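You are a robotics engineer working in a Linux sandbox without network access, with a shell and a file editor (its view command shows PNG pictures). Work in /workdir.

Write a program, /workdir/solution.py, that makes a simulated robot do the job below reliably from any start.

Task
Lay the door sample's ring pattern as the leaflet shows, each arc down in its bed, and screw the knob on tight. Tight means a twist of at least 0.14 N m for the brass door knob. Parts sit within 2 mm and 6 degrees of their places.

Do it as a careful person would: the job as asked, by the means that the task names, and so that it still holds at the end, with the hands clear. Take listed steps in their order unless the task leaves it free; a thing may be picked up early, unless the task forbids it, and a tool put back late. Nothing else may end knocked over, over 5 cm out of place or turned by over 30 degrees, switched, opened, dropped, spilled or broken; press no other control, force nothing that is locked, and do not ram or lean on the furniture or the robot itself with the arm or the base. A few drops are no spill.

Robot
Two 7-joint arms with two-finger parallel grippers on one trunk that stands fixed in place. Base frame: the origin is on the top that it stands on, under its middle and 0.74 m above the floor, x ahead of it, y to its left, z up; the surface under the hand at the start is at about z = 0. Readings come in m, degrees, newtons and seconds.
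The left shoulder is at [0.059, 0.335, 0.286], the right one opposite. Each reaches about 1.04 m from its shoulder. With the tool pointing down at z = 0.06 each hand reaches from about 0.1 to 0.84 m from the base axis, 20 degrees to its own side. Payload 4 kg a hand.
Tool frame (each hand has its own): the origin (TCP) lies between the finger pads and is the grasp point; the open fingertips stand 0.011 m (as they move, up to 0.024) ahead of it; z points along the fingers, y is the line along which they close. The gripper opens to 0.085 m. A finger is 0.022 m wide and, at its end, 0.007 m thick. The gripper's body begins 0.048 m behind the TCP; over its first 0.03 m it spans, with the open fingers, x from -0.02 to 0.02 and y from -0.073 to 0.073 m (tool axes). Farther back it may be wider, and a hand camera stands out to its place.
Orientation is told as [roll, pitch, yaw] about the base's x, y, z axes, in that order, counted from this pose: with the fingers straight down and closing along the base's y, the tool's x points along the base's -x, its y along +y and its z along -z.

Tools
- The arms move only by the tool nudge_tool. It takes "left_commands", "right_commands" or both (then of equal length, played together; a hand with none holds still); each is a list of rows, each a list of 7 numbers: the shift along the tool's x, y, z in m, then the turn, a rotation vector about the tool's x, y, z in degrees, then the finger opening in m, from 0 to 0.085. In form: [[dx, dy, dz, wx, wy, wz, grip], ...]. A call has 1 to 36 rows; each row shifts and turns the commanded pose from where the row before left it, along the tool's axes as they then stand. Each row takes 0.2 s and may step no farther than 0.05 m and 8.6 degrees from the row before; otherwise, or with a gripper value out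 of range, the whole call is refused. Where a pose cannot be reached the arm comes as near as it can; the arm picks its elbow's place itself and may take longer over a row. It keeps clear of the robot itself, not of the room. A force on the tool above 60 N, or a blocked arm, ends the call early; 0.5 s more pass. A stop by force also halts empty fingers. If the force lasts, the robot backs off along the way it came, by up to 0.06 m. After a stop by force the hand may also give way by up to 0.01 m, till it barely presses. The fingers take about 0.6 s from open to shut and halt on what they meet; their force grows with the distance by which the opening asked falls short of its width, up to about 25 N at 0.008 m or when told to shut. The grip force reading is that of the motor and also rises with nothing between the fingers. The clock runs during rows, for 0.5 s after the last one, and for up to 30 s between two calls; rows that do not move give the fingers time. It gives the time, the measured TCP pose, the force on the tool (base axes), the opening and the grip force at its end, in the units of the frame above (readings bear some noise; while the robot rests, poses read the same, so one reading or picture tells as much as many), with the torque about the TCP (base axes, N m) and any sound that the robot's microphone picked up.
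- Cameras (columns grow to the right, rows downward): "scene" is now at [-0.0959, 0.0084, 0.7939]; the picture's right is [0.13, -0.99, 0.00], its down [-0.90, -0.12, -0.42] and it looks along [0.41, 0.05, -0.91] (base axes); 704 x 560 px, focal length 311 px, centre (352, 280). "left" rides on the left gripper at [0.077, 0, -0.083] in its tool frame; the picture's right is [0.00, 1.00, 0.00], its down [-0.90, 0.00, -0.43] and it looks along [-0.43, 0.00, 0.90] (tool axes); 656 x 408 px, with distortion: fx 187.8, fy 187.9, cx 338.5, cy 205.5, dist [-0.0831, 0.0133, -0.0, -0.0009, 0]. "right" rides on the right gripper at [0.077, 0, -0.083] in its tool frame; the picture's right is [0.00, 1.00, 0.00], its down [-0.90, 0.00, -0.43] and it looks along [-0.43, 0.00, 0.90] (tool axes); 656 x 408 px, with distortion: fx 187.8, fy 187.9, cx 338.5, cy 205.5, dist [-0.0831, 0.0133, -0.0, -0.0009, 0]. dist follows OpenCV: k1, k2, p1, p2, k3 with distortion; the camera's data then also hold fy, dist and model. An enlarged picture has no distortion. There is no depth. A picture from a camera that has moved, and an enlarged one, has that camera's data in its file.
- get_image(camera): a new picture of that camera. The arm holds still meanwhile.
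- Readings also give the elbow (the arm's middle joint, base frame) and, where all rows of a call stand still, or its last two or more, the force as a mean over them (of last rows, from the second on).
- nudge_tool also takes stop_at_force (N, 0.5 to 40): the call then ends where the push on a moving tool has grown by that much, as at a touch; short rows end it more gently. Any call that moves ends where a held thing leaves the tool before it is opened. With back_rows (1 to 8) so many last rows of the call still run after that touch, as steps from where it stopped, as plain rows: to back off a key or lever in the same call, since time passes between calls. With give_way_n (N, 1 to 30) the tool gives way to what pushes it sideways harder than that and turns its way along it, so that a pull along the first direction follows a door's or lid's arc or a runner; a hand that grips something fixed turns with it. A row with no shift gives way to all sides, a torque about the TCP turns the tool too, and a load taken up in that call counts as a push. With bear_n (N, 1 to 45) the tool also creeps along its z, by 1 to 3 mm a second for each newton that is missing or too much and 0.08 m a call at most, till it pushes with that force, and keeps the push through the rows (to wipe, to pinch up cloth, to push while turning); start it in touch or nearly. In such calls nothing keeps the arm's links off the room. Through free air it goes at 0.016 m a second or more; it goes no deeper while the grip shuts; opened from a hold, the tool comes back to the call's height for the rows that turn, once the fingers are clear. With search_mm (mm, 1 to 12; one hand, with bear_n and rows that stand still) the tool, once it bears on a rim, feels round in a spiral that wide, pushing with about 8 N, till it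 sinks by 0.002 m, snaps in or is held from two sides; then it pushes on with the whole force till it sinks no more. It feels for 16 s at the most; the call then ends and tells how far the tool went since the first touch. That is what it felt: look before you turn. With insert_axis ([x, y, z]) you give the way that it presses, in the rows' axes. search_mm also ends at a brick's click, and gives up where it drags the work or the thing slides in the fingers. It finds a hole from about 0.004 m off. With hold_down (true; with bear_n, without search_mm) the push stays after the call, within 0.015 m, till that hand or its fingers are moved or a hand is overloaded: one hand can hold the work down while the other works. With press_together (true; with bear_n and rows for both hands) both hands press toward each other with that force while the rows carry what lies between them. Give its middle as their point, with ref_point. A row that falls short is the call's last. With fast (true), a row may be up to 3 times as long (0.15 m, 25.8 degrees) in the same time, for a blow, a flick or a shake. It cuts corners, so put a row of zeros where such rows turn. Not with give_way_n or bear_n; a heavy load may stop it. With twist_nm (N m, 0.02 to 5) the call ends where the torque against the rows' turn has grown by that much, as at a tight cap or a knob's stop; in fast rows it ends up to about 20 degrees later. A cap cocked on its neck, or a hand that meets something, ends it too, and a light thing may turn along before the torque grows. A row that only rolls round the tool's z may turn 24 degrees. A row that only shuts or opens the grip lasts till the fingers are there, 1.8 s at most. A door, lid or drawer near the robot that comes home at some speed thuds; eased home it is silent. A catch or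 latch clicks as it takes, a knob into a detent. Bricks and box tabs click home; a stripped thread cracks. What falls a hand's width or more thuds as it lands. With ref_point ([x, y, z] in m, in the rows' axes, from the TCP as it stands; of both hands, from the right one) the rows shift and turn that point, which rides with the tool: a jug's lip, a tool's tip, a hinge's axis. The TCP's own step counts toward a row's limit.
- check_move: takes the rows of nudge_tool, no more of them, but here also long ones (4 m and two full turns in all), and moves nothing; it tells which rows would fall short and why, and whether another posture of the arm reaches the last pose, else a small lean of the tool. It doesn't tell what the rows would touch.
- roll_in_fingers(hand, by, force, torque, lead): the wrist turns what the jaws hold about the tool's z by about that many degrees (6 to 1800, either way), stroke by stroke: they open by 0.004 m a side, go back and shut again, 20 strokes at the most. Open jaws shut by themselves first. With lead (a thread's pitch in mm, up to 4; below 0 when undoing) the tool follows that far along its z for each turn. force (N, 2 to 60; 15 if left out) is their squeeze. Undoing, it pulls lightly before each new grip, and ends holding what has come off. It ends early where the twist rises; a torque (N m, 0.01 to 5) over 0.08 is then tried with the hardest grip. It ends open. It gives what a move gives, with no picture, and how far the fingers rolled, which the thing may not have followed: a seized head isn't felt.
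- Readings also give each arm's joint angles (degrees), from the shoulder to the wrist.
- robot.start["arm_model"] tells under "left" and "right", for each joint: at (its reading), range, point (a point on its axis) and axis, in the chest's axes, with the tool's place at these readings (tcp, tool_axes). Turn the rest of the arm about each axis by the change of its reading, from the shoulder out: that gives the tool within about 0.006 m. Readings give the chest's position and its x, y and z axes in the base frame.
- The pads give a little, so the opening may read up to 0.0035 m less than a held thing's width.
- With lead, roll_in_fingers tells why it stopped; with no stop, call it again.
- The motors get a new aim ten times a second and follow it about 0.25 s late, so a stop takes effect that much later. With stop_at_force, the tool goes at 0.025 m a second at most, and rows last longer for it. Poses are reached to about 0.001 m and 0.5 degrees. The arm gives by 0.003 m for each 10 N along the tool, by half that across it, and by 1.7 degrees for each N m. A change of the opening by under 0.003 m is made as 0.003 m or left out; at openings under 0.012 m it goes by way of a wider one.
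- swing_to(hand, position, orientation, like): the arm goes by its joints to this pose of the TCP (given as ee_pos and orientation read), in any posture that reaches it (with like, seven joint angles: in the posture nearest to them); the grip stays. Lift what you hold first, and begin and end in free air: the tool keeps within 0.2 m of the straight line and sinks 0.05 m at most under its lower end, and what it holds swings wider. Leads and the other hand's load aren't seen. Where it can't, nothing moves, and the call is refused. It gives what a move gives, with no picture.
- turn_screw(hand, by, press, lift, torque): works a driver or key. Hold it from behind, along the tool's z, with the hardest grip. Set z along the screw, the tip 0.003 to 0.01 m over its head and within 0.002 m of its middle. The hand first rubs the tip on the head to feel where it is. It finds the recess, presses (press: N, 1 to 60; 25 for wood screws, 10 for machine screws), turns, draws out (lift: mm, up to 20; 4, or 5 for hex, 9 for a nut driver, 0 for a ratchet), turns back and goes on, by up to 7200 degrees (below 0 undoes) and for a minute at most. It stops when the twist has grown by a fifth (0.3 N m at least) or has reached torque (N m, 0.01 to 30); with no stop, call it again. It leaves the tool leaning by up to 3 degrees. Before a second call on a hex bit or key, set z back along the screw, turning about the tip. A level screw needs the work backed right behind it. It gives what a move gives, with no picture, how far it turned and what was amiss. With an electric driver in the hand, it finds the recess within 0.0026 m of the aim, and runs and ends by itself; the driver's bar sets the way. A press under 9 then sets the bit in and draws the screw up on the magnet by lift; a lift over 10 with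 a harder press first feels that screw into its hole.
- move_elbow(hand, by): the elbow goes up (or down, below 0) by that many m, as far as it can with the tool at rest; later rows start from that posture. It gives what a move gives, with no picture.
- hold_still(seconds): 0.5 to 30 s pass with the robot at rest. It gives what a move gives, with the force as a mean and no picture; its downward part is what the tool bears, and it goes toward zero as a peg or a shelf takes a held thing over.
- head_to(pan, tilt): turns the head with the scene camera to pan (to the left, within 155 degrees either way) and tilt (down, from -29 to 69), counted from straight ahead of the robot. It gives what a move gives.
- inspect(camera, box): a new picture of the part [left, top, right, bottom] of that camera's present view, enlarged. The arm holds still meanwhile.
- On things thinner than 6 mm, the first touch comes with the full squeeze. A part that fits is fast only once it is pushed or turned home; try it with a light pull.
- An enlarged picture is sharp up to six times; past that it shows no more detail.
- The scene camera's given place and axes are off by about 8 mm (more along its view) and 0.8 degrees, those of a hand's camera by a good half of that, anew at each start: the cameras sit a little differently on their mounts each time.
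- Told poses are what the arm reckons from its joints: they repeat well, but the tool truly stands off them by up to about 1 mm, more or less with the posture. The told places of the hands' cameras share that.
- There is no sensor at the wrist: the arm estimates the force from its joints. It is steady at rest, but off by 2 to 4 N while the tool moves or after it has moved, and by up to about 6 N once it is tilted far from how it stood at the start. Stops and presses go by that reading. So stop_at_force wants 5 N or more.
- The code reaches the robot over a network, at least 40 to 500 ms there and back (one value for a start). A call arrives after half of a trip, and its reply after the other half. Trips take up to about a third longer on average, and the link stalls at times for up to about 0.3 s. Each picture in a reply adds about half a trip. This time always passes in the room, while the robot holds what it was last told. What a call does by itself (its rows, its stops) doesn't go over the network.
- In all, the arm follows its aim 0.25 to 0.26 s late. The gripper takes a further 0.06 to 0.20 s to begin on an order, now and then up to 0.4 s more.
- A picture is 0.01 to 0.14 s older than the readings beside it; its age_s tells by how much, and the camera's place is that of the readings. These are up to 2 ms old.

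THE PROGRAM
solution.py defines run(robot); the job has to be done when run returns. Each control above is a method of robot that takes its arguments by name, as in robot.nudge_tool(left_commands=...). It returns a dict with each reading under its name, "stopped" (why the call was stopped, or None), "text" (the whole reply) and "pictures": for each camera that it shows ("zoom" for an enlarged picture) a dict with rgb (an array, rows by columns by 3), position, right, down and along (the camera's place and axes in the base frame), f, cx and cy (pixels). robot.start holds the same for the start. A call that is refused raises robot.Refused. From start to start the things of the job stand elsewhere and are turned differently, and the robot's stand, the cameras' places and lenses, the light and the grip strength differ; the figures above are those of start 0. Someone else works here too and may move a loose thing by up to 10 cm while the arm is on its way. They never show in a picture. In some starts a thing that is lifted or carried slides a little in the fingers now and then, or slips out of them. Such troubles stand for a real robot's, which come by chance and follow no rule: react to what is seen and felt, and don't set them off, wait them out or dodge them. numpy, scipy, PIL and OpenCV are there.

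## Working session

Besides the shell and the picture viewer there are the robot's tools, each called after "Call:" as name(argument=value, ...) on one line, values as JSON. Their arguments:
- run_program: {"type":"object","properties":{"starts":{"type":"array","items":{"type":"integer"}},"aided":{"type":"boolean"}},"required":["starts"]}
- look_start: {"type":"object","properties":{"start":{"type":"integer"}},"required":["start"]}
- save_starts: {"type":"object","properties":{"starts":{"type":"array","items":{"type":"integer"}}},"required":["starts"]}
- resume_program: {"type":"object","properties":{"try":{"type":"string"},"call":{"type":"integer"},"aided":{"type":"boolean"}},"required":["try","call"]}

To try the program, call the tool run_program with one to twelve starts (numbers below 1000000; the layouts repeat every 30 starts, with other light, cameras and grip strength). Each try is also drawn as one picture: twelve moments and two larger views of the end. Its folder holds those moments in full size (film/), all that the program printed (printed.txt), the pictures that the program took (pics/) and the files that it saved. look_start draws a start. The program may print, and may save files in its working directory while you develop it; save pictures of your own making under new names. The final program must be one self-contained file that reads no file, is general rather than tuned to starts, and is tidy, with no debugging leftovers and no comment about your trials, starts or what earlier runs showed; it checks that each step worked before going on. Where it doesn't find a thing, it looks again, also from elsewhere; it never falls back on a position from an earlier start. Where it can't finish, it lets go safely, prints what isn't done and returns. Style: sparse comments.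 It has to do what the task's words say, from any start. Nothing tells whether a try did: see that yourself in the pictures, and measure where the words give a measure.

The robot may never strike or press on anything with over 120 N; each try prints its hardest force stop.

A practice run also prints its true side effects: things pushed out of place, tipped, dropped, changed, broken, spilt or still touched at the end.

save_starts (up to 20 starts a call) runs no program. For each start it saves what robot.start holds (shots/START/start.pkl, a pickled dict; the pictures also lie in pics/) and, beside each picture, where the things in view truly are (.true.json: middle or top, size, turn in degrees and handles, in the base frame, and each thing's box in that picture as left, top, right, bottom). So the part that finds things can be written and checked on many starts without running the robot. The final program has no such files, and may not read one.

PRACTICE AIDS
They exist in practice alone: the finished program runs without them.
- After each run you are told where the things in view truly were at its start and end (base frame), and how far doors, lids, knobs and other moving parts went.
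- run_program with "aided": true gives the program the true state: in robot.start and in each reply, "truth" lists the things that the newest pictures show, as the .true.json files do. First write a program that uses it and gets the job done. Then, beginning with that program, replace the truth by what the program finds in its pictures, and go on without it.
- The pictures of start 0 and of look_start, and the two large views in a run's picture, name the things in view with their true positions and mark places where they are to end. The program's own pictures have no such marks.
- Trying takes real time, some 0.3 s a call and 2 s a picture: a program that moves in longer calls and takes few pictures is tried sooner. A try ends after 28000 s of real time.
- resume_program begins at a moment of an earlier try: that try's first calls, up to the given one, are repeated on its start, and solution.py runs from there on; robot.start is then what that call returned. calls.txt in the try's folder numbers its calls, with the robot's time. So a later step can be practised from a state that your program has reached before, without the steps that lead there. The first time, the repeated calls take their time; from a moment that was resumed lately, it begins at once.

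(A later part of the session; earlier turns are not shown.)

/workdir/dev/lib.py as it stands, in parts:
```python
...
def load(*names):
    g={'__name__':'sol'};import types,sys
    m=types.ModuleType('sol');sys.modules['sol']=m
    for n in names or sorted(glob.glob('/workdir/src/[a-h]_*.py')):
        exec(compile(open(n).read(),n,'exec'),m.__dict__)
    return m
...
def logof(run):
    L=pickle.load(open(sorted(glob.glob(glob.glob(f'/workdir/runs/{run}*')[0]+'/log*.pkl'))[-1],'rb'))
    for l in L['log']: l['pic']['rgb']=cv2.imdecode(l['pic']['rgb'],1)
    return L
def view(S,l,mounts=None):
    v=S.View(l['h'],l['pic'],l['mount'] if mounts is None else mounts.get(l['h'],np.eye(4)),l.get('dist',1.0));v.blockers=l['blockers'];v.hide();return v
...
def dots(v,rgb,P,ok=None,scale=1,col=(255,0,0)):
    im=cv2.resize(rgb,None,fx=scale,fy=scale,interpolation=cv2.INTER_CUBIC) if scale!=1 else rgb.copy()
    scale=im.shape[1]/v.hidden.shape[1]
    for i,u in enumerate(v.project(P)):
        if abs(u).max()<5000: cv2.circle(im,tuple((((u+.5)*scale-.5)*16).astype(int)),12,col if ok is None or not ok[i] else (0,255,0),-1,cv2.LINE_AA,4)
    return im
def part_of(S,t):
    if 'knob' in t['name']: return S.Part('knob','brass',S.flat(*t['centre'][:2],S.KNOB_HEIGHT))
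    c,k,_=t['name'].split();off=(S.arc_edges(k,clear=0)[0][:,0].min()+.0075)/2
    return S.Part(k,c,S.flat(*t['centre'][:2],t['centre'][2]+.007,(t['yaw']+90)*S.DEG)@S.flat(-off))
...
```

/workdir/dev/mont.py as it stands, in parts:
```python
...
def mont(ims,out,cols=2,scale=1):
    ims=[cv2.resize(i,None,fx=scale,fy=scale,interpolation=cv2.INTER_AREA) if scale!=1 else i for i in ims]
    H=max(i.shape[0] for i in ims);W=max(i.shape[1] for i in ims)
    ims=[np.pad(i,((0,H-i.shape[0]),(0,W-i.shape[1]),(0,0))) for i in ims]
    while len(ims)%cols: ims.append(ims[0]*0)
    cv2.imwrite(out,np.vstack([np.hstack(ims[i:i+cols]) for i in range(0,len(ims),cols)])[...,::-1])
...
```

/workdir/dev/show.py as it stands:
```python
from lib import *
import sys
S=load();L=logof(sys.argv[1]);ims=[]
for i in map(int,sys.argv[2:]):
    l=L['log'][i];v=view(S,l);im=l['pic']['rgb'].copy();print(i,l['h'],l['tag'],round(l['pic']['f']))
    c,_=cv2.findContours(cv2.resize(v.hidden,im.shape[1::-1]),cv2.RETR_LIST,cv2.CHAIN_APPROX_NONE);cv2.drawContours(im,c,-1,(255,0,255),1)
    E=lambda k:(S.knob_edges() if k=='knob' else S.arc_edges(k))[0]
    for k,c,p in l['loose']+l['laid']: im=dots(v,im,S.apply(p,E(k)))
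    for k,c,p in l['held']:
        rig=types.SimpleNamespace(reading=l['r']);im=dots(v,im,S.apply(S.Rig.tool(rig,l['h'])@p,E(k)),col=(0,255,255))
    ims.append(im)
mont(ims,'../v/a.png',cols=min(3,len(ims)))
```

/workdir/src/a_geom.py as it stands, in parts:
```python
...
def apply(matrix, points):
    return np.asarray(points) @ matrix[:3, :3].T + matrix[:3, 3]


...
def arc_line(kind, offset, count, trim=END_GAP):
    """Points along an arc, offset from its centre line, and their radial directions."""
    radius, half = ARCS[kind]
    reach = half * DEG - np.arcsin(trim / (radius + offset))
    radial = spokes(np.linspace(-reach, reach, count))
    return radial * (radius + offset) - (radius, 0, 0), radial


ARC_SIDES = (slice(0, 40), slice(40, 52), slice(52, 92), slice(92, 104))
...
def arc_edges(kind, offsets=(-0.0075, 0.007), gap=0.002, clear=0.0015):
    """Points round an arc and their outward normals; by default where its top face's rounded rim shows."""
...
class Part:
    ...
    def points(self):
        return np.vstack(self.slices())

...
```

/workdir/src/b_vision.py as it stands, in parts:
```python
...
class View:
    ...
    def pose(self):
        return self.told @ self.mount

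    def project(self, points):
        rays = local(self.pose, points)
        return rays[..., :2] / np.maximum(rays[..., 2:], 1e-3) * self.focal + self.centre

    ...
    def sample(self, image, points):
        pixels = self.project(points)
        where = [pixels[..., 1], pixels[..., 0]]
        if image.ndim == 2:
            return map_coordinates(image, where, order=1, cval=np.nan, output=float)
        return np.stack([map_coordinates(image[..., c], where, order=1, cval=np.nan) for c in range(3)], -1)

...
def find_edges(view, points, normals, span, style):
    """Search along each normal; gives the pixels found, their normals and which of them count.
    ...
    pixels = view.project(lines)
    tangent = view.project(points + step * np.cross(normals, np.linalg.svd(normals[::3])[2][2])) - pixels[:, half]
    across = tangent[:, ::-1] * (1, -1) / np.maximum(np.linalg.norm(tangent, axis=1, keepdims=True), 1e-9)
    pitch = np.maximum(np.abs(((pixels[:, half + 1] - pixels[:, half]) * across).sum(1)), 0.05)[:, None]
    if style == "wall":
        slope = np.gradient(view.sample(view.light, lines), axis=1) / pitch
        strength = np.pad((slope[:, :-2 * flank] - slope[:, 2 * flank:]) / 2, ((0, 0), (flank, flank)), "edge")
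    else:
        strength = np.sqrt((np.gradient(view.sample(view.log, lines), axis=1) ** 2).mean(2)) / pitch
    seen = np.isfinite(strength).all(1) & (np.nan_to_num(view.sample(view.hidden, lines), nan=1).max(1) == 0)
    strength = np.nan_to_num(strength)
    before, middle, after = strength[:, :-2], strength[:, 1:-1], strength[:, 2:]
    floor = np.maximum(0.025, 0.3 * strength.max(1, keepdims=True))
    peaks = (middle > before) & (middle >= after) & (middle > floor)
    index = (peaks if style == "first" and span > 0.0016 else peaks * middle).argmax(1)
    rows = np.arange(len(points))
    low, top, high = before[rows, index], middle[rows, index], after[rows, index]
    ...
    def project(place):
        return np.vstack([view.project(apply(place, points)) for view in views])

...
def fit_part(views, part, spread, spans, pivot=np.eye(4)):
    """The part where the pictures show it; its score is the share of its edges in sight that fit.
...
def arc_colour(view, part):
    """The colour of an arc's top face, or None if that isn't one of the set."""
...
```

Call:
run_program(starts=[5,6], aided=true)

```text
start 5: the program ran to its end; ended at 1294 s after 649 calls; force stops 3, the hardest at 60 N; side effects: none; picture: runs/018_start5/film.png
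truly, at the start (base frame, m): cream inner arc middle [0.447, -0.297, 0.007], turned 177.0 degrees; teal inner arc middle [0.179, -0.355, 0.007], turned 58.0 degrees; gold middle arc middle [0.342, -0.097, 0.007], turned -159.0 degrees; cream middle arc middle [0.13, 0.036, 0.007], turned -76.0 degrees; gold middle arc middle [0.155, -0.122, 0.007], turned -23.0 degrees; cream middle arc middle [0.477, -0.17, 0.007], turned -26.0 degrees; teal outer arc middle [0.175, 0.341, 0.007], turned 60.0 degrees; gold outer arc middle [0.581, 0.486, 0.007], turned 46.0 degrees; teal outer arc middle [0.396, 0.498, 0.007], turned 16.0 degrees; gold outer arc middle [0.304, 0.36, 0.007], turned -72.0 degrees; cream corner arc middle [0.275, 0.63, 0.007], turned 81.0 degrees; cream corner arc middle [0.371, 0.64, 0.007], turned 154.0 degrees; cream corner arc middle [0.277, 0.248, 0.007], turned 14.0 degrees; cream corner arc middle [0.455, 0.299, 0.007], turned 145.0 degrees; brass door knob middle [0.308, -0.344, 0.019], turned 47.0 degrees; door sample leaflet middle [0.648, 0.121, 0.133], turned -92.0 degrees
truly, at the end (base frame, m): cream inner arc middle [0.381, 0.1, 0.025], turned -91.0 degrees; teal inner arc middle [0.339, 0.1, 0.025], turned 89.0 degrees; gold middle arc middle [0.401, 0.141, 0.025], turned -45.0 degrees; cream middle arc middle [0.319, 0.142, 0.025], turned 45.0 degrees; gold middle arc middle [0.319, 0.059, 0.025], turned 135.0 degrees; cream middle arc middle [0.401, 0.059, 0.025], turned -135.0 degrees; teal outer arc middle [0.298, 0.039, 0.025], turned 135.0 degrees; gold outer arc middle [0.421, 0.039, 0.025], turned -135.0 degrees; teal outer arc middle [0.421, 0.161, 0.025], turned -45.0 degrees; gold outer arc middle [0.299, 0.162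, 0.025], turned 45.0 degrees; cream corner arc middle [0.275, 0.63, 0.007], turned 81.0 degrees; cream corner arc middle [0.371, 0.64, 0.007], turned 154.0 degrees; cream corner arc middle [0.461, -0.001, 0.025], turned 46.0 degrees; cream corner arc middle [0.461, 0.201, 0.025], turned 135.0 degrees; brass door knob middle [0.308, -0.344, 0.019], turned 47.0 degrees
Stopped: the right arm was stopped: stopped (right hand): the force on the tool passed its limit at 60 N (the readings are from after the stop); the commanded pose is now the measured one. Not done: lay 2 cream corner arc, screw the knob on tight.

start 6: the program ran to its end; ended at 1238 s after 565 calls; force stops 0; side effects: none; picture: runs/018_start6/film.png
truly, at the start (base frame, m): cream inner arc middle [0.214, -0.353, 0.007], turned 141.0 degrees; teal inner arc middle [0.364, -0.379, 0.007], turned -49.0 degrees; gold middle arc middle [0.347, -0.518, 0.007], turned 143.0 degrees; cream middle arc middle [0.395, -0.276, 0.007], turned 1.0 degrees; gold middle arc middle [0.093, -0.239, 0.007], turned 166.0 degrees; cream middle arc middle [0.539, -0.377, 0.007], turned -46.0 degrees; teal outer arc middle [0.361, 0.433, 0.007], turned 11.0 degrees; gold outer arc middle [0.191, 0.374, 0.007], turned 56.0 degrees; teal outer arc middle [0.495, 0.241, 0.007], turned 177.0 degrees; gold outer arc middle [0.256, 0.151, 0.007], turned -159.0 degrees; cream corner arc middle [0.297, 0.236, 0.007], turned -31.0 degrees; cream corner arc middle [0.376, 0.237, 0.007], turned 141.0 degrees; cream corner arc middle [0.138, 0.235, 0.007], turned -29.0 degrees; cream corner arc middle [0.354, 0.349, 0.007], turned 84.0 degrees; brass door knob middle [0.119, -0.127, 0.019], turned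 -149.0 degrees; door sample leaflet middle [0.582, -0.058, 0.133], turned -96.0 degrees
truly, at the end (base frame, m): cream inner arc middle [0.332, -0.05, 0.025], turned -90.0 degrees; teal inner arc middle [0.289, -0.05, 0.025], turned 90.0 degrees; gold middle arc middle [0.351, -0.009, 0.025], turned -45.0 degrees; cream middle arc middle [0.269, -0.009, 0.025], turned 45.0 degrees; gold middle arc middle [0.269, -0.091, 0.025], turned 135.0 degrees; cream middle arc middle [0.351, -0.091, 0.025], turned -135.0 degrees; teal outer arc middle [0.372, 0.012, 0.025], turned -45.0 degrees; gold outer arc middle [0.248, 0.011, 0.025], turned 45.0 degrees; teal outer arc middle [0.249, -0.111, 0.025], turned 135.0 degrees; gold outer arc middle [0.371, -0.111, 0.025], turned -135.0 degrees; cream corner arc middle [0.209, -0.151, 0.025], turned -45.0 degrees; cream corner arc middle [0.411, 0.051, 0.025], turned 135.0 degrees; cream corner arc middle [0.209, 0.051, 0.025], turned -135.0 degrees; cream corner arc middle [0.411, -0.151, 0.025], turned 46.0 degrees; brass door knob middle [0.31, -0.05, 0.037], turned 113.0 degrees
= fit_part(self.lookout.door_views(), goal, (0.02, 0.02, 0.02, 0.1, 0.1, 1e-4), (0.004, 0.002, 0.0012))[0]
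                    ~~~~~~~~~~~~~~~~~~~~~~~^^
  File "solution.py", line 1238, in door_views
    view.told = self.room.door @ np.linalg.inv(self.locate_door(view, [])) @ view.told
                                               ~~~~~~~~~~~~~~~~^^^^^^^^^^
  File "solution.py", line 1222, in locate_door
    place, (points, normals) = np.linalg.inv(door) @ part.pose, arc_edges(part.kind)
                                                                ~~~~~~~~~^^^^^^^^^^^
  File "solution.py", line 91, in arc_edges
    radius, half = ARCS[kind]
                   ~~~~^^^^^^
KeyError: 'knob'
```

```bash
cd /workdir; grep -E "==|TROUBLE|UNSEATED|MOVED|SLID|SEARCH|search|stray|roll|knob|touch" runs/018_start5/notes.txt | cut -c1-200; echo; grep -E "==|TROUBLE|UNSEATED|MOVED|SLID|SEARCH|search|stray|roll|knob|touch" runs/018_start6/notes.txt | cut -c1-160; tail -32 runs/018_start5/calls.txt | cut -c1-260
```

```text
== teal inner arc left 3.1 relay 15 70.5 #13
== teal inner arc left 0.7 direct 0 103.9 #17
== cream inner arc right 0.6 direct 0 131.8 #23
stray cream corner arc 0.7 [0.1438 0.0638 0.0168] 27 #33
stray cream corner arc 0.68 [0.1443 0.0803 0.0259] 28 #33
== gold middle arc right 0.2 direct 0 183.8 #33
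== cream middle arc right 0.2 direct 0 234.0 #39
== gold middle arc left 1.4 direct 0 267.7 #45
SLID #49
== cream middle arc right 3.3 relay 25 310.8 #51
== cream middle arc left 1.0 direct 0 337.5 #55
search cream middle arc #57
stray cream middle arc 0.76 [ 0.1987 -0.1107  0.0148] 4 #61
MOVED #61
== cream middle arc left 0.5 direct 0 376.3 #61
stray cream corner arc 0.99 [0.4537 0.2961 0.0141] 10 #71
stray cream corner arc 0.69 [0.2836 0.109  0.0538] 44 #71
stray cream corner arc 0.68 [0.2907 0.2325 0.0304] 6 #71
stray cream corner arc 0.65 [0.4408 0.1015 0.0465] 45 #71
== teal outer arc left 0.0 direct 0 460.4 #71
== gold outer arc left 0.2 direct 0 510.4 #77
== teal outer arc left 3.3 relay 35 547.1 #83
== teal outer arc right 1.9 relay 15 578.8 #87
search teal outer arc #90
stray teal outer arc 0.97 [0.119  0.1608 0.0138] 1 #93
MOVED #93
== teal outer arc right 0.1 direct 0 619.1 #93
== gold outer arc left 2.3 direct 0 659.6 #99
UNSEATED cream inner arc #109
== cream inner arc left 2.6 direct 0 721.1 #109
== cream corner arc left 7.2 relay 55 764.0 #119
MOVED #121
== cream corner arc right 7.8 relay 55 778.3 #121
search cream corner arc #123
stray cream corner arc 0.88 [0.3525 0.1508 0.0998] 47 #127
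stray cream corner arc 0.74 [0.444  0.2924 0.0132] 32 #127
MOVED #127
== cream corner arc left 0.8 direct 0 811.5 #127
search cream corner arc #129
search cream corner arc #133
search cream corner arc #140
search cream corner arc #144
search cream corner arc #151
search cream corner arc #158
TROUBLE the cream corner arc wasn't found 977.0 #165
== cream corner arc left 0.0 direct 0 977.0 #165
== cream corner arc right 5.8 relay 0 1009.9 #171
TROUBLE the cream corner arc slipped out 1032.1 #174
search cream corner arc #174
stray cream corner arc 0.97 [0.1867 0.1854 0.0137] 3 #177
stray cream corner arc 0.84 [0.374  0.1243 0.0412] 3 #177
search cream corner arc #177
== cream corner arc left 2.5 direct 0 1067.0 #184
search cream corner arc #186
search cream corner arc #190
search cream corner arc #197
search cream corner arc #201
search cream corner arc #208
search cream corner arc #215
TROUBLE the cream corner arc wasn't found 1215.3 #222
== cream corner arc right 0.0 direct 0 1215.3 #222
== cream corner arc right 2.2 relay 15 1254.0 #228
TROUBLE the right arm was stopped: stopped (right hand): the force on the tool passed its limit at 60 N (the readings are from after the stop); the commanded pose is now the measured one 1264.2 #228
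== cream corner arc right 2.2 relay 15 1264.2 #228
TROUBLE the right arm was stopped: stopped (right hand): the arm was blocked (hand on something outside); the commanded pose is now the measured one 1271.2 #228
== cream corner arc right 2.2 relay 15 1271.2 #228
TROUBLE the right arm was stopped: stopped (right hand): the force on the tool passed its limit at 60 N (the readings are from after the stop); the commanded pose is now the measured one 1276.4 #228
== cream corner arc right 2.2 relay 15 1276.4 #228
TROUBLE the right arm was stopped: stopped (right hand): the arm was blocked (hand on something outside); the commanded pose is now the measured one 1283.1 #228
== cream corner arc right 2.3 relay 15 1283.1 #228
TROUBLE the right arm was stopped: stopped (right hand): the force on the tool passed its limit at 60 N (the readings are from after the stop); the commanded pose is now the measured one 1288.9 #228

== teal inner arc right 0.5 direct 0 74.1 #13
search cream inner arc #19
search cream inner arc #26
search cream inner arc #30
== cream inner arc right 2.6 relay 25 177.8 #37
== cream inner arc right 0.0 direct 0 210.9 #41
== gold middle arc right 0.2 direct 0 261.5 #51
== cream middle arc right 0.2 direct 0 299.1 #57
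UNSEATED cream inner arc #67
== gold middle arc right 4.6 relay 35 357.5 #67
== gold middle arc left 2.5 direct 0 378.2 #71
TROUBLE the gold middle arc slipped out 402.1 #74
search gold middle arc #74
stray gold middle arc 0.94 [ 0.2477 -0.1529  0.0321] 11 #78
== gold middle arc left 4.2 direct 0 422.0 #78
== cream middle arc left 0.1 direct 0 457.1 #84
== cream inner arc left 2.7 direct 0 512.0 #94
SLID #98
== teal outer arc left 0.3 direct 0 561.6 #104
== gold outer arc right 0.6 direct 0 596.2 #110
== teal outer arc left 0.5 direct 0 632.7 #116
== gold outer arc left 2.6 relay 25 669.9 #122
== gold outer arc left 0.2 direct 0 699.5 #126
SLID #131
== cream corner arc left 0.2 direct 0 755.7 #136
== cream corner arc left 0.7 direct 0 788.4 #142
== cream corner arc left 1.3 direct 0 824.0 #148
== cream corner arc right 1.8 relay 15 857.9 #154
== cream corner arc right 0.2 direct 0 890.6 #158
== brass knob left 1.0 relay 15 948.0 #168
width brass knob 0.032 0.0317 23.7 moved 0.001 #170
== brass knob right 0.5 direct 0 984.6 #172
width brass knob 0.032 0.0317 23.4 moved 0.0006 #174
  touch -0.2 0.4 -6.3 -0.1 -0.0 -0.1 #177
  roll [ 0.31   -0.05    0.0657] 940.0 None #177
  roll [ 0.3097 -0.0496  0.064 ] 720.0 None #177
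  roll [ 0.3096 -0.0494  0.0632] 476.0 the twist at the wrist rose to the torque asked for #177
  roll [ 0.3097 -0.0492  0.0631] 2.0 the twist at the wrist rose to the torque asked for #177
618 1230.9 s swing_to
619 1231.1 s inspect
620 1232.8 s nudge_tool
621 1233.0 s inspect
622 1234.1 s nudge_tool
623 1235.4 s nudge_tool
624 1236.4 s nudge_tool
625 1236.6 s inspect
626 1238.0 s nudge_tool
627 1240.5 s swing_to
628 1240.6 s inspect
629 1241.7 s nudge_tool
630 1241.8 s inspect
631 1243.3 s nudge_tool
632 1251.2 s nudge_tool
633 1252.8 s nudge_tool
634 1254.0 s nudge_tool
635 1254.2 s inspect
636 1256.5 s nudge_tool
637 1260.1 s swing_to
638 1262.2 s swing_to
639 1264.2 s swing_to
640 1266.3 s nudge_tool
641 1271.2 s swing_to
642 1273.3 s nudge_tool
643 1276.4 s swing_to
644 1278.4 s nudge_tool
645 1283.1 s swing_to
646 1285.1 s nudge_tool
647 1288.9 s swing_to
648 1291.3 s swing_to
649 1293.8 s swing_to
```

View /workdir/runs/018_start5/film.png

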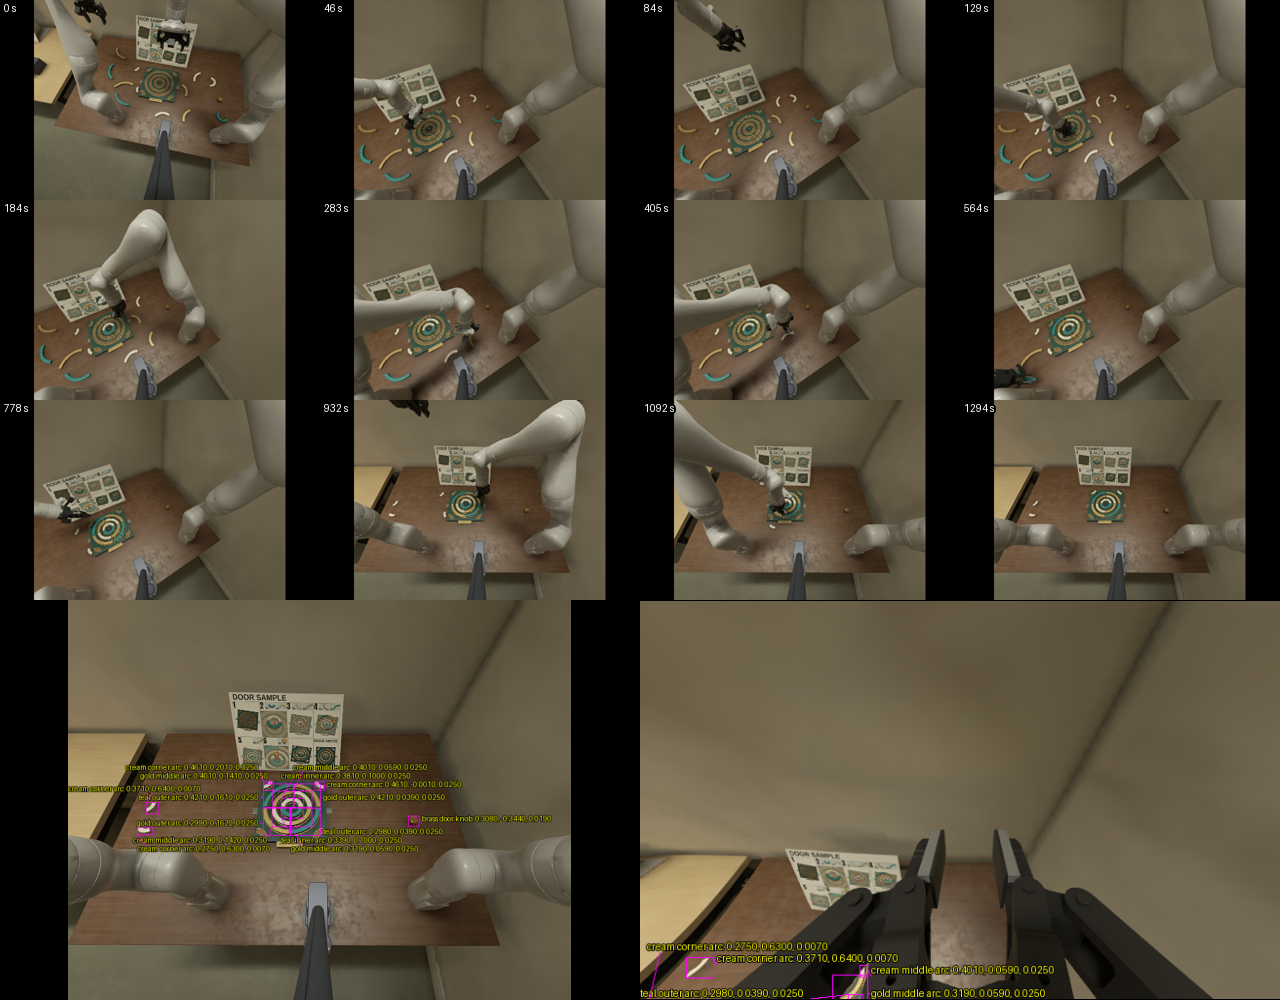

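```bash
cd /workdir/dev; cat > t19.py <<'E'
from lib import *
import sys
S=load();L=logof(sys.argv[1]);G=L['log']
for i in map(int,sys.argv[2:]):
    l=G[i];print(i,l['h'],l['tag'],[(k[0]+c[0],p[:3,3].round(3).tolist()) for k,c,p in l['loose']])
E
python t19.py 018_start5 13 33 71 119 165 222 227; python - <<'E'
from lib import *
S=load();L=logof('018_start5');G=L['log']
for i in list(range(14))+list(range(151,165))+list(range(226,len(G))): print(i,G[i]['h'],G[i]['tag'])
print(L['door'].round(3),L['leaflet'].round(3))
E
cat mont.py; ls ../runs/018_start5 ../runs/018_start5/film
```

```text
13 left look/look_at/approach/take [('ot', [0.164, 0.347, 0.014]), ('og', [0.317, 0.365, 0.014]), ('ot', [0.393, 0.511, 0.014]), ('og', [0.572, 0.494, 0.014]), ('it', [0.169, -0.348, 0.014]), ('ic', [0.447, -0.309, 0.014]), ('mg', [0.343, -0.104, 0.014]), ('mg', [0.157, -0.113, 0.014]), ('mc', [0.48, -0.163, 0.014]), ('mc', [0.137, 0.039, 0.014]), ('cc', [0.277, 0.252, 0.014]), ('kb', [0.309, -0.344, 0.037])]
33 right look/look_at/approach/take [('ot', [0.164, 0.347, 0.014]), ('og', [0.317, 0.365, 0.014]), ('ot', [0.393, 0.511, 0.014]), ('og', [0.572, 0.494, 0.014]), ('cc', [0.277, 0.252, 0.014]), ('kb', [0.309, -0.344, 0.037]), ('mc', [0.481, -0.163, 0.014]), ('mg', [0.159, -0.111, 0.014]), ('mc', [0.138, 0.039, 0.014]), ('cc', [0.146, 0.061, 0.017]), ('cc', [0.147, 0.078, 0.027]), ('mg', [0.344, -0.104, 0.014])]
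71 left look/look_at/approach/take [('ot', [0.164, 0.347, 0.014]), ('og', [0.317, 0.365, 0.014]), ('ot', [0.393, 0.511, 0.014]), ('og', [0.572, 0.494, 0.014]), ('kb', [0.309, -0.344, 0.037]), ('cc', [0.454, 0.296, 0.014]), ('cc', [0.284, 0.109, 0.054]), ('cc', [0.291, 0.232, 0.03]), ('cc', [0.441, 0.102, 0.047])]
119 left look/look_at/approach/take [('kb', [0.309, -0.344, 0.037]), ('cc', [0.277, 0.251, 0.014]), ('cc', [0.453, 0.297, 0.014]), ('cc', [0.283, 0.107, 0.054]), ('cc', [0.444, 0.1, 0.043])]
165 left look/look_at/approach/take [('cc', [0.454, 0.299, 0.014]), ('cc', [0.279, 0.251, 0.014]), ('kb', [0.309, -0.343, 0.037])]
222 right look/look_at/approach/take [('cc', [0.774, -0.457, 0.014]), ('cc', [0.187, 0.186, 0.014]), ('kb', [0.309, -0.344, 0.037])]
227 right look/lay/persist/lay_step [('cc', [0.774, -0.457, 0.014]), ('kb', [0.309, -0.344, 0.037])]
0 scene scene/find_fixtures/get_bearings/persist
1 left look/overlook/get_bearings/persist
2 left look/overlook/get_bearings/persist
3 right look/overlook/get_bearings/persist
4 right look/overlook/get_bearings/persist
5 scene scene/overlook/get_bearings/persist
6 scene scene/overlook/get_bearings/persist
7 left look/sight_door/get_bearings/persist
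8 left look/sight_door/get_bearings/persist
9 left look/sight_door/get_bearings/persist
10 right look/sight_door/get_bearings/persist
11 right look/sight_door/get_bearings/persist
12 right look/sight_door/get_bearings/persist
13 left look/look_at/approach/take
151 left look/overlook/survey/<lambda>
152 left look/overlook/survey/<lambda>
153 right look/overlook/survey/<lambda>
154 right look/overlook/survey/<lambda>
155 scene scene/overlook/survey/<lambda>
156 scene scene/overlook/survey/<lambda>
157 scene scene/survey/<lambda>/search
158 left look/overlook/survey/<lambda>
159 left look/overlook/survey/<lambda>
160 right look/overlook/survey/<lambda>
161 right look/overlook/survey/<lambda>
162 scene scene/overlook/survey/<lambda>
163 scene scene/overlook/survey/<lambda>
164 scene scene/survey/<lambda>/search
226 right look/line_up/bring/lay
227 right look/lay/persist/lay_step
[[ 1.     0.002  0.     0.36 ]
 [-0.002  1.    -0.     0.1  ]
 [-0.     0.     1.     0.   ]
 [ 0.     0.     0.     1.   ]] [[ 1.     0.031 -0.     0.555]
 [-0.031  1.    -0.     0.125]
 [ 0.     0.     1.     0.   ]
 [ 0.     0.     0.     1.   ]]
import pickle,sys,cv2,numpy as np
def mont(ims,out,cols=2,scale=1):
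    ims=[cv2.resize(i,None,fx=scale,fy=scale,interpolation=cv2.INTER_AREA) if scale!=1 else i for i in ims]
    H=max(i.shape[0] for i in ims);W=max(i.shape[1] for i in ims)
    ims=[np.pad(i,((0,H-i.shape[0]),(0,W-i.shape[1]),(0,0))) for i in ims]
    while len(ims)%cols: ims.append(ims[0]*0)
    cv2.imwrite(out,np.vstack([np.hstack(ims[i:i+cols]) for i in range(0,len(ims),cols)])[...,::-1])
if __name__=='__main__':
    L=pickle.load(open(sys.argv[1],'rb'))
    mont([L[int(i)]['pic']['rgb'] for i in sys.argv[3:]],sys.argv[2])
../runs/018_start5:
calls.txt
film
film.png
log.pkl
notes.txt
pics
printed.txt
solution.py

../runs/018_start5/film:
00_0s.png
01_46s.png
02_84s.png
03_129s.png
04_184s.png
05_283s.png
06_405s.png
07_564s.png
08_778s.png
09_932s.png
10_1092s.png
11_1294s.png
```

```bash
cd /workdir/dev; python show.py 018_start5 1 2 5 151 152 155; python -c "
import cv2;i=cv2.imread('../v/a.png');print(i.shape)"
```

```text
1 left look/overlook/get_bearings/persist 572
2 left look/overlook/get_bearings/persist 442
5 scene scene/overlook/get_bearings/persist 640
151 left look/overlook/survey/<lambda> 650
152 left look/overlook/survey/<lambda> 324
155 scene scene/overlook/survey/<lambda> 640
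(1120, 2112, 3)
```

View /workdir/v/a.png

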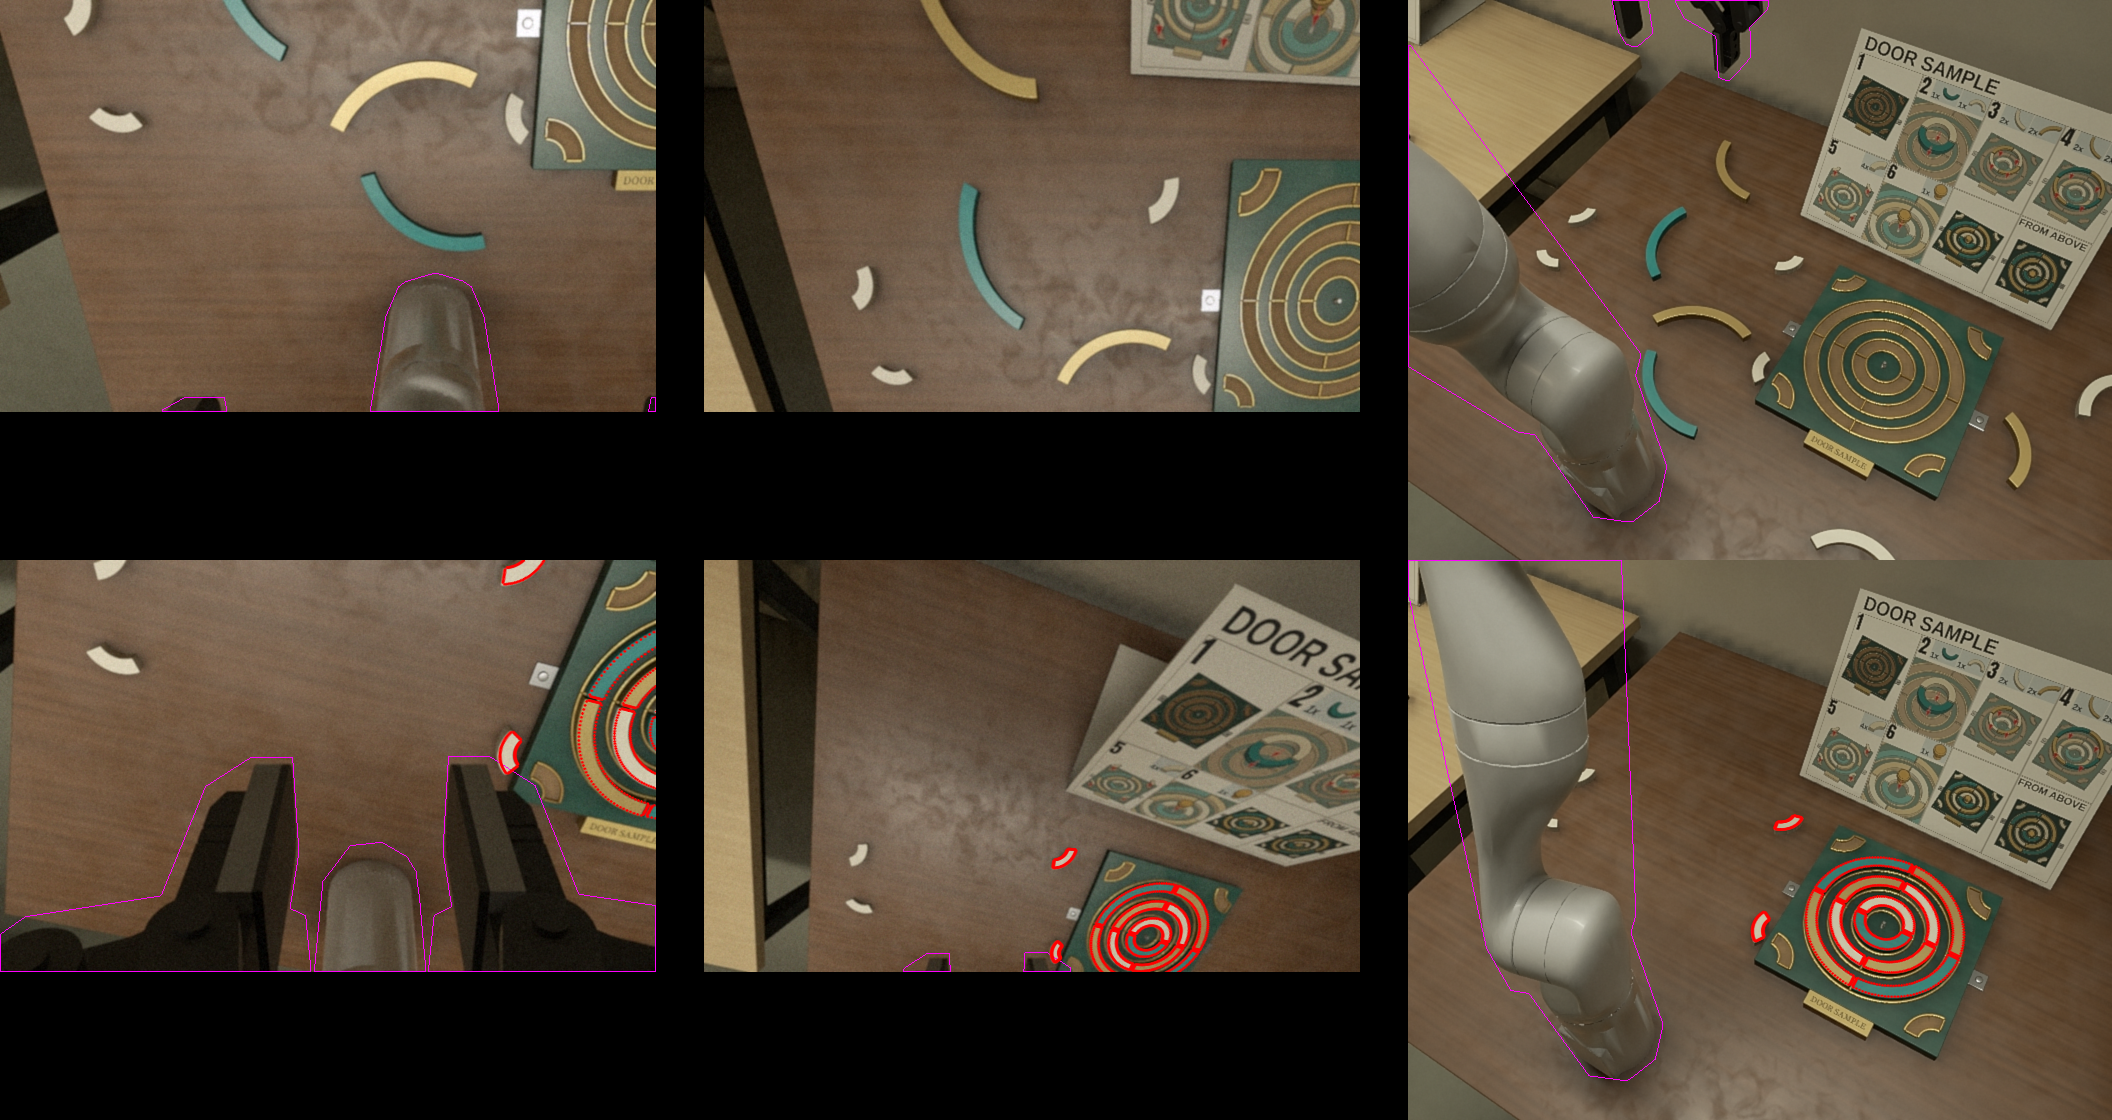

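```bash
cd /workdir/dev; cat > t20.py <<'E'
from lib import *
import sys
S=load();L=logof(sys.argv[1]);G=L['log']
for i in map(int,sys.argv[2:]):
    l=G[i];v=view(S,l,L['mounts'])
    for t in l['truth']:
        if 'arc' not in t['name'] or t['centre'][2]>.01: continue
        p=part_of(S,t);px=v.project(p.points())
        if px.min()<0 or (px>v.hidden.shape[::-1]).any(): continue
        f,fits,seen=S.fit_part([v],p,S.ON_TABLE,(.006,.004,.002))
        face=S.apply(f.pose,np.vstack([S.arc_line(f.kind,o,25,.005)[0] for o in(-.003,0,.003)]))
        print(i,l['h'],t['name'],t['centre'][:2],'score %.2f'%f.score,[round(float(fits[:,s].mean()),1) for s in S.ARC_SIDES],'warm %.2f green %.2f light %.2f'%tuple(np.median(v.sample(x,face)) for x in(v.warm,v.green,v.light)),S.arc_colour(v,f))
E
python t20.py 018_start5 1 2 5 151 152 | cut -c1-170
```

```text
1 left teal outer arc [0.175, 0.341] score 0.94 [1.0, 1.0, 0.8, 1.0] warm -0.44 green 0.58 light 4.74 teal
1 left gold outer arc [0.304, 0.36] score 1.00 [1.0, 1.0, 1.0, 1.0] warm 0.38 green 0.20 light 5.48 gold
1 left cream corner arc [0.275, 0.63] score 0.62 [1.0, 1.0, 0.0, 1.0] warm 0.16 green 0.07 light 5.40 cream
1 left cream corner arc [0.277, 0.248] score 1.00 [1.0, 1.0, 1.0, 1.0] warm 0.15 green 0.07 light 5.37 cream
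2 left teal outer arc [0.396, 0.498] score 0.98 [1.0, 1.0, 0.9, 1.0] warm -0.24 green 0.37 light 4.92 teal
2 left gold outer arc [0.304, 0.36] score 1.00 [1.0, 1.0, 1.0, 1.0] warm 0.39 green 0.20 light 5.43 gold
2 left cream corner arc [0.275, 0.63] score 0.63 [1.0, 1.0, 0.1, 1.0] warm 0.16 green 0.07 light 5.36 cream
2 left cream corner arc [0.371, 0.64] score 0.62 [1.0, 1.0, 0.0, 1.0] warm 0.17 green 0.08 light 5.35 cream
2 left cream corner arc [0.277, 0.248] score 1.00 [1.0, 1.0, 1.0, 1.0] warm 0.15 green 0.07 light 5.33 cream
2 left cream corner arc [0.455, 0.299] score 0.65 [1.0, 1.0, 0.1, 1.0] warm 0.16 green 0.08 light 5.33 cream
5 scene gold middle arc [0.342, -0.097] score 0.92 [1.0, 1.0, 0.8, 1.0] warm 0.62 green 0.34 light 5.08 gold
5 scene teal outer arc [0.175, 0.341] score 1.00 [1.0, 1.0, 1.0, 1.0] warm -0.43 green 0.61 light 4.72 teal
5 scene gold outer arc [0.581, 0.486] score 0.92 [1.0, 0.3, 1.0, 1.0] warm 0.66 green 0.33 light 4.98 gold
5 scene teal outer arc [0.396, 0.498] score 0.79 [1.0, 0.1, 0.7, 1.0] warm -0.63 green 0.81 light 4.57 teal
5 scene gold outer arc [0.304, 0.36] score 0.88 [1.0, 1.0, 0.7, 1.0] warm 0.63 green 0.33 light 5.04 gold
5 scene cream corner arc [0.275, 0.63] score 0.00 [0.0, 0.0, 0.0, 0.0] warm 0.18 green 0.11 light 5.37 None
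5 scene cream corner arc [0.371, 0.64] score 0.64 [1.0, 1.0, 0.1, 1.0] warm 0.18 green 0.11 light 5.36 cream
5 scene cream corner arc [0.277, 0.248] score 0.62 [1.0, 1.0, 0.0, 1.0] warm 0.20 green 0.12 light 5.27 cream
5 scene cream corner arc [0.455, 0.299] score 0.64 [1.0, 1.0, 0.1, 1.0] warm 0.18 green 0.12 light 5.34 cream
151 left cream corner arc [0.275, 0.63] score 0.62 [1.0, 1.0, 0.0, 1.0] warm 0.17 green 0.08 light 5.42 cream
151 left cream corner arc [0.277, 0.248] score 0.65 [1.0, 1.0, 0.0, 0.2] warm 0.18 green 0.08 light 5.37 cream
152 left cream corner arc [0.275, 0.63] score 0.62 [1.0, 0.9, 0.0, 1.0] warm 0.17 green 0.08 light 5.36 cream
152 left cream corner arc [0.371, 0.64] score 0.63 [1.0, 1.0, 0.1, 1.0] warm 0.17 green 0.07 light 5.35 cream
152 left cream corner arc [0.277, 0.248] score 0.70 [0.9, 1.0, 0.0, 0.1] warm 0.18 green 0.08 light 5.32 cream
152 left cream corner arc [0.455, 0.299] score 0.77 [1.0, 1.0, 0.4, 1.0] warm 0.16 green 0.07 light 5.33 cream
```

```bash
cd /workdir/dev; cat > t21.py <<'E'
from lib import *
import sys
S=load();L=logof(sys.argv[1]);G=L['log'];ims=[]
for i in map(int,sys.argv[2:]):
    l=G[i];v=view(S,l,L['mounts'])
    for t in l['truth']:
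        if 'corner' not in t['name'] or t['centre'][2]>.01: continue
        p=part_of(S,t);px=v.project(p.points())
        if px.min()<0 or (px>v.hidden.shape[::-1]).any(): continue
        f,fits,seen=S.fit_part([v],p,S.ON_TABLE,(.006,.004,.002))
        im=dots(v,l['pic']['rgb'],S.apply(f.pose,S.arc_edges(f.kind)[0]),fits[0],scale=4)
        c=(px.mean(0)*4).astype(int);im=np.pad(im,((150,150),(150,150),(0,0)))[c[1]:c[1]+300,c[0]:c[0]+300];ims.append(im)
mont(ims,'../v/a.png',cols=5)
E
python t21.py 018_start5 1 2 5 151
```

```text
(no output)
```

View /workdir/v/a.png

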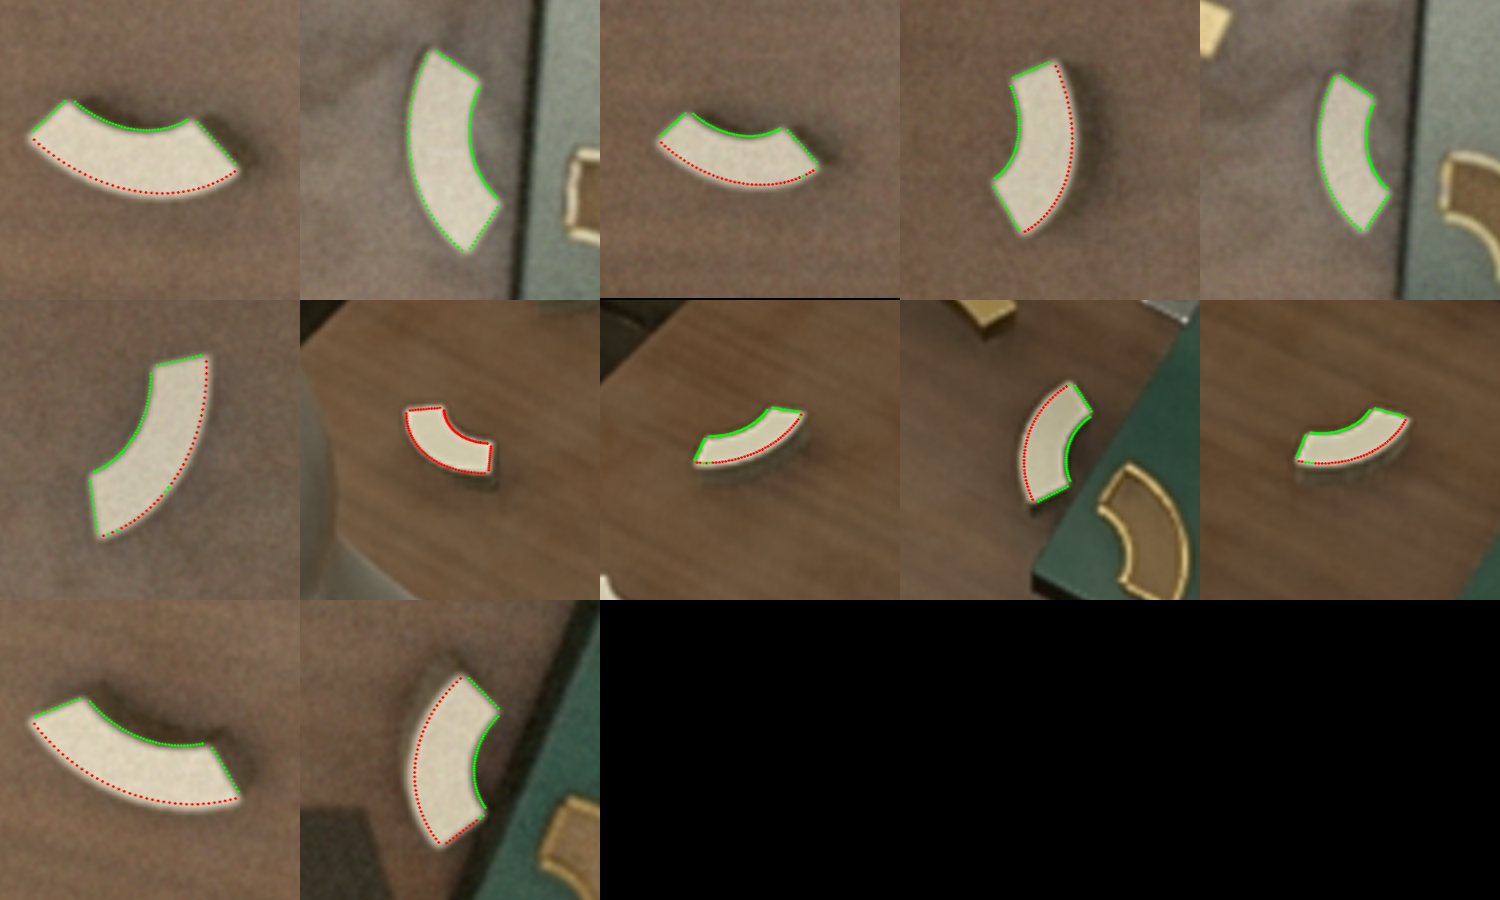

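```bash
cd /workdir/dev; ls ../runs; cat > t22.py <<'E'
from lib import *
import sys,re
src=open('../src/b_vision.py').read()
old='''        strength = np.sqrt((np.gradient(view.sample(view.log, lines), axis=1) ** 2).mean(2)) / pitch'''
def variant(g):
    new='''        shades = np.exp(%g*view.sample(view.log, lines))
        strength = np.sqrt((np.gradient(shades / shades.mean(1, keepdims=True), axis=1) ** 2).mean(2)) / pitch/%g'''%(g,g)
    open('/tmp/b.py','w').write(src.replace(old,new) if g else src)
    return load(*[f if 'b_vis' not in f else '/tmp/b.py' for f in sorted(glob.glob('/workdir/src/[a-h]_*.py'))])
V={g:variant(g) for g in(0,1,1.5)}
S=V[0];R={}
for run in sys.argv[1:]:
  L=logof(run);G=L['log'];n=0
  for i,l in enumerate(G):
    far='overlook' in l['tag'] or 'scene' in l['tag']
    if not(far and i<8 or 'look_at' in l['tag']): continue
    v=view(S,l,L['mounts'])
    for t in l['truth']:
        if 'arc' not in t['name'] or t['centre'][2]>.01: continue
        p=part_of(S,t);px=v.project(p.points())
        if px.min()<0 or (px>v.hidden.shape[::-1]).any(): continue
        for g,M in V.items():
            f,fits,seen=M.fit_part([v],p,S.ON_TABLE,(.006,.004,.002))
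            if seen.mean()<.8: continue
            P,N=S.arc_edges(p.kind);P=S.apply(f.pose,P);N=N@f.pose[:3,:3].T
            found,ac,good,_=M.find_edges(v,P,N,.002,'first');u=v.project(P);d=v.project(P+N*1e-4)-u
            off=((found-u)*ac).sum(1)/((d*ac).sum(1)/.1)
            w=np.median(off[S.ARC_SIDES[0]])+np.median(off[S.ARC_SIDES[2]]);e=np.median(off[S.ARC_SIDES[1]])+np.median(off[S.ARC_SIDES[3]])
            R.setdefault((far,p.colour,g),[]).append((f.score,w,e))
for k in sorted(R):
    a=np.array(R[k]);print(k,len(a),'score<.78: %.2f mean %.3f'%((a[:,0]<.78).mean(),a[:,0].mean()),'width',np.percentile(a[:,1],[5,50,95]).round(2),'length',np.percentile(a[:,2],[5,50,95]).round(2))
E
python t22.py 018_start5 018_start6 015_start0 015_start3 016_start1 016_start2 017_start4
```

```text
002_start1
003_start0
004_start0
005_start0
006_start0
007_start0
008_start32
008_start35
009_start36
009_start43
009_start44
009_start45
010_start32
011_start60
011_start66
011_start74
011_start77
012_start0
013_start0
014_start0
014_start1
014_start2
015_start0
015_start3
016_start1
016_start2
017_start4
018_start5
018_start6Traceback (most recent call last):
  File "/workdir/dev/t22.py", line 13, in <module>
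    L=logof(run);G=L['log'];n=0
  File "/workdir/dev/lib.py", line 21, in logof
    L=pickle.load(open(sorted(glob.glob(glob.glob(f'/workdir/runs/{run}*')[0]+'/log*.pkl'))[-1],'rb'))
                       ~~~~~~~~~~~~~~~~~~~~~~~~~~~~~~~~~~~~~~~~~~~~~~~~~~~~~~~~~~~~~~~~~~~~^^^^
IndexError: list index out of range
```

```bash
cd /workdir/dev; ls ../runs/01*/log*; python t22.py 018_start5 018_start6 014_start0 014_start1 014_start2 015_start0 015_start3 017_start4
```

```text
../runs/010_start32/log.pkl
../runs/011_start60/log.pkl
../runs/011_start60/log2.pkl
../runs/011_start66/log.pkl
../runs/011_start66/log2.pkl
../runs/011_start74/log.pkl
../runs/011_start74/log2.pkl
../runs/011_start77/log.pkl
../runs/011_start77/log2.pkl
../runs/012_start0/log.pkl
../runs/013_start0/log.pkl
../runs/014_start0/log.pkl
../runs/014_start1/log.pkl
../runs/014_start2/log.pkl
../runs/015_start0/log.pkl
../runs/015_start3/log.pkl
../runs/018_start5/log.pkl
../runs/018_start6/log.pklTraceback (most recent call last):
  File "/workdir/dev/t22.py", line 13, in <module>
    L=logof(run);G=L['log'];n=0
  File "/workdir/dev/lib.py", line 21, in logof
    L=pickle.load(open(sorted(glob.glob(glob.glob(f'/workdir/runs/{run}*')[0]+'/log*.pkl'))[-1],'rb'))
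                       ~~~~~~~~~~~~~~~~~~~~~~~~~~~~~~~~~~~~~~~~~~~~~~~~~~~~~~~~~~~~~~~~~~~~^^^^
IndexError: list index out of range
```

```bash
cd /workdir/dev; python t22.py 018_start5 018_start6 014_start0 014_start1 014_start2 015_start0 015_start3
```

```text
(False, 'cream', 0) 133 score<.78: 0.07 mean 0.942 width [0.26 0.45 1.02] length [0.28 0.57 1.08]
(False, 'cream', 1) 133 score<.78: 0.00 mean 0.992 width [-0.02  0.18  0.39] length [0.08 0.42 0.63]
(False, 'cream', 1.5) 133 score<.78: 0.00 mean 0.993 width [-0.31  0.06  0.21] length [-0.07  0.31  0.55]
(False, 'gold', 0) 46 score<.78: 0.02 mean 0.971 width [-0.29  0.06  0.61] length [-0.68 -0.03  0.47]
(False, 'gold', 1) 47 score<.78: 0.06 mean 0.943 width [-0.74 -0.29  0.17] length [-0.96 -0.34  0.25]
(False, 'gold', 1.5) 46 score<.78: 0.07 mean 0.904 width [-0.97 -0.46  0.07] length [-1.11 -0.42  0.08]
(False, 'teal', 0) 23 score<.78: 0.00 mean 0.961 width [-0.38 -0.03  0.64] length [-0.78  0.06  0.43]
(False, 'teal', 1) 23 score<.78: 0.00 mean 0.929 width [-0.69 -0.38  0.15] length [-1.24 -0.13  0.37]
(False, 'teal', 1.5) 23 score<.78: 0.04 mean 0.899 width [-0.84 -0.55 -0.  ] length [-1.08 -0.27  0.27]
(True, 'cream', 0) 138 score<.78: 0.37 mean 0.845 width [-1.62  0.9   1.47] length [0.23 0.69 1.2 ]
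(True, 'cream', 1) 138 score<.78: 0.00 mean 0.999 width [-0.05  0.35  0.8 ] length [0.15 0.54 1.02]
(True, 'cream', 1.5) 138 score<.78: 0.00 mean 0.999 width [-0.33  0.01  0.28] length [-0.1   0.26  0.65]
(True, 'gold', 0) 84 score<.78: 0.00 mean 0.987 width [-0.48  0.66  1.42] length [-0.14  0.5   1.16]
(True, 'gold', 1) 84 score<.78: 0.00 mean 0.992 width [-0.89 -0.03  0.43] length [-0.32  0.11  0.66]
(True, 'gold', 1.5) 84 score<.78: 0.06 mean 0.973 width [-1.11 -0.37  0.09] length [-0.33 -0.07  0.46]
(True, 'teal', 0) 60 score<.78: 0.05 mean 0.954 width [-0.76  0.84  1.57] length [-0.59  0.24  1.2 ]
(True, 'teal', 1) 60 score<.78: 0.00 mean 0.987 width [-1.17  0.14  0.57] length [-0.47  0.1   0.89]
(True, 'teal', 1.5) 60 score<.78: 0.05 mean 0.973 width [-1.26 -0.18  0.13] length [-0.85 -0.07  0.58]
```

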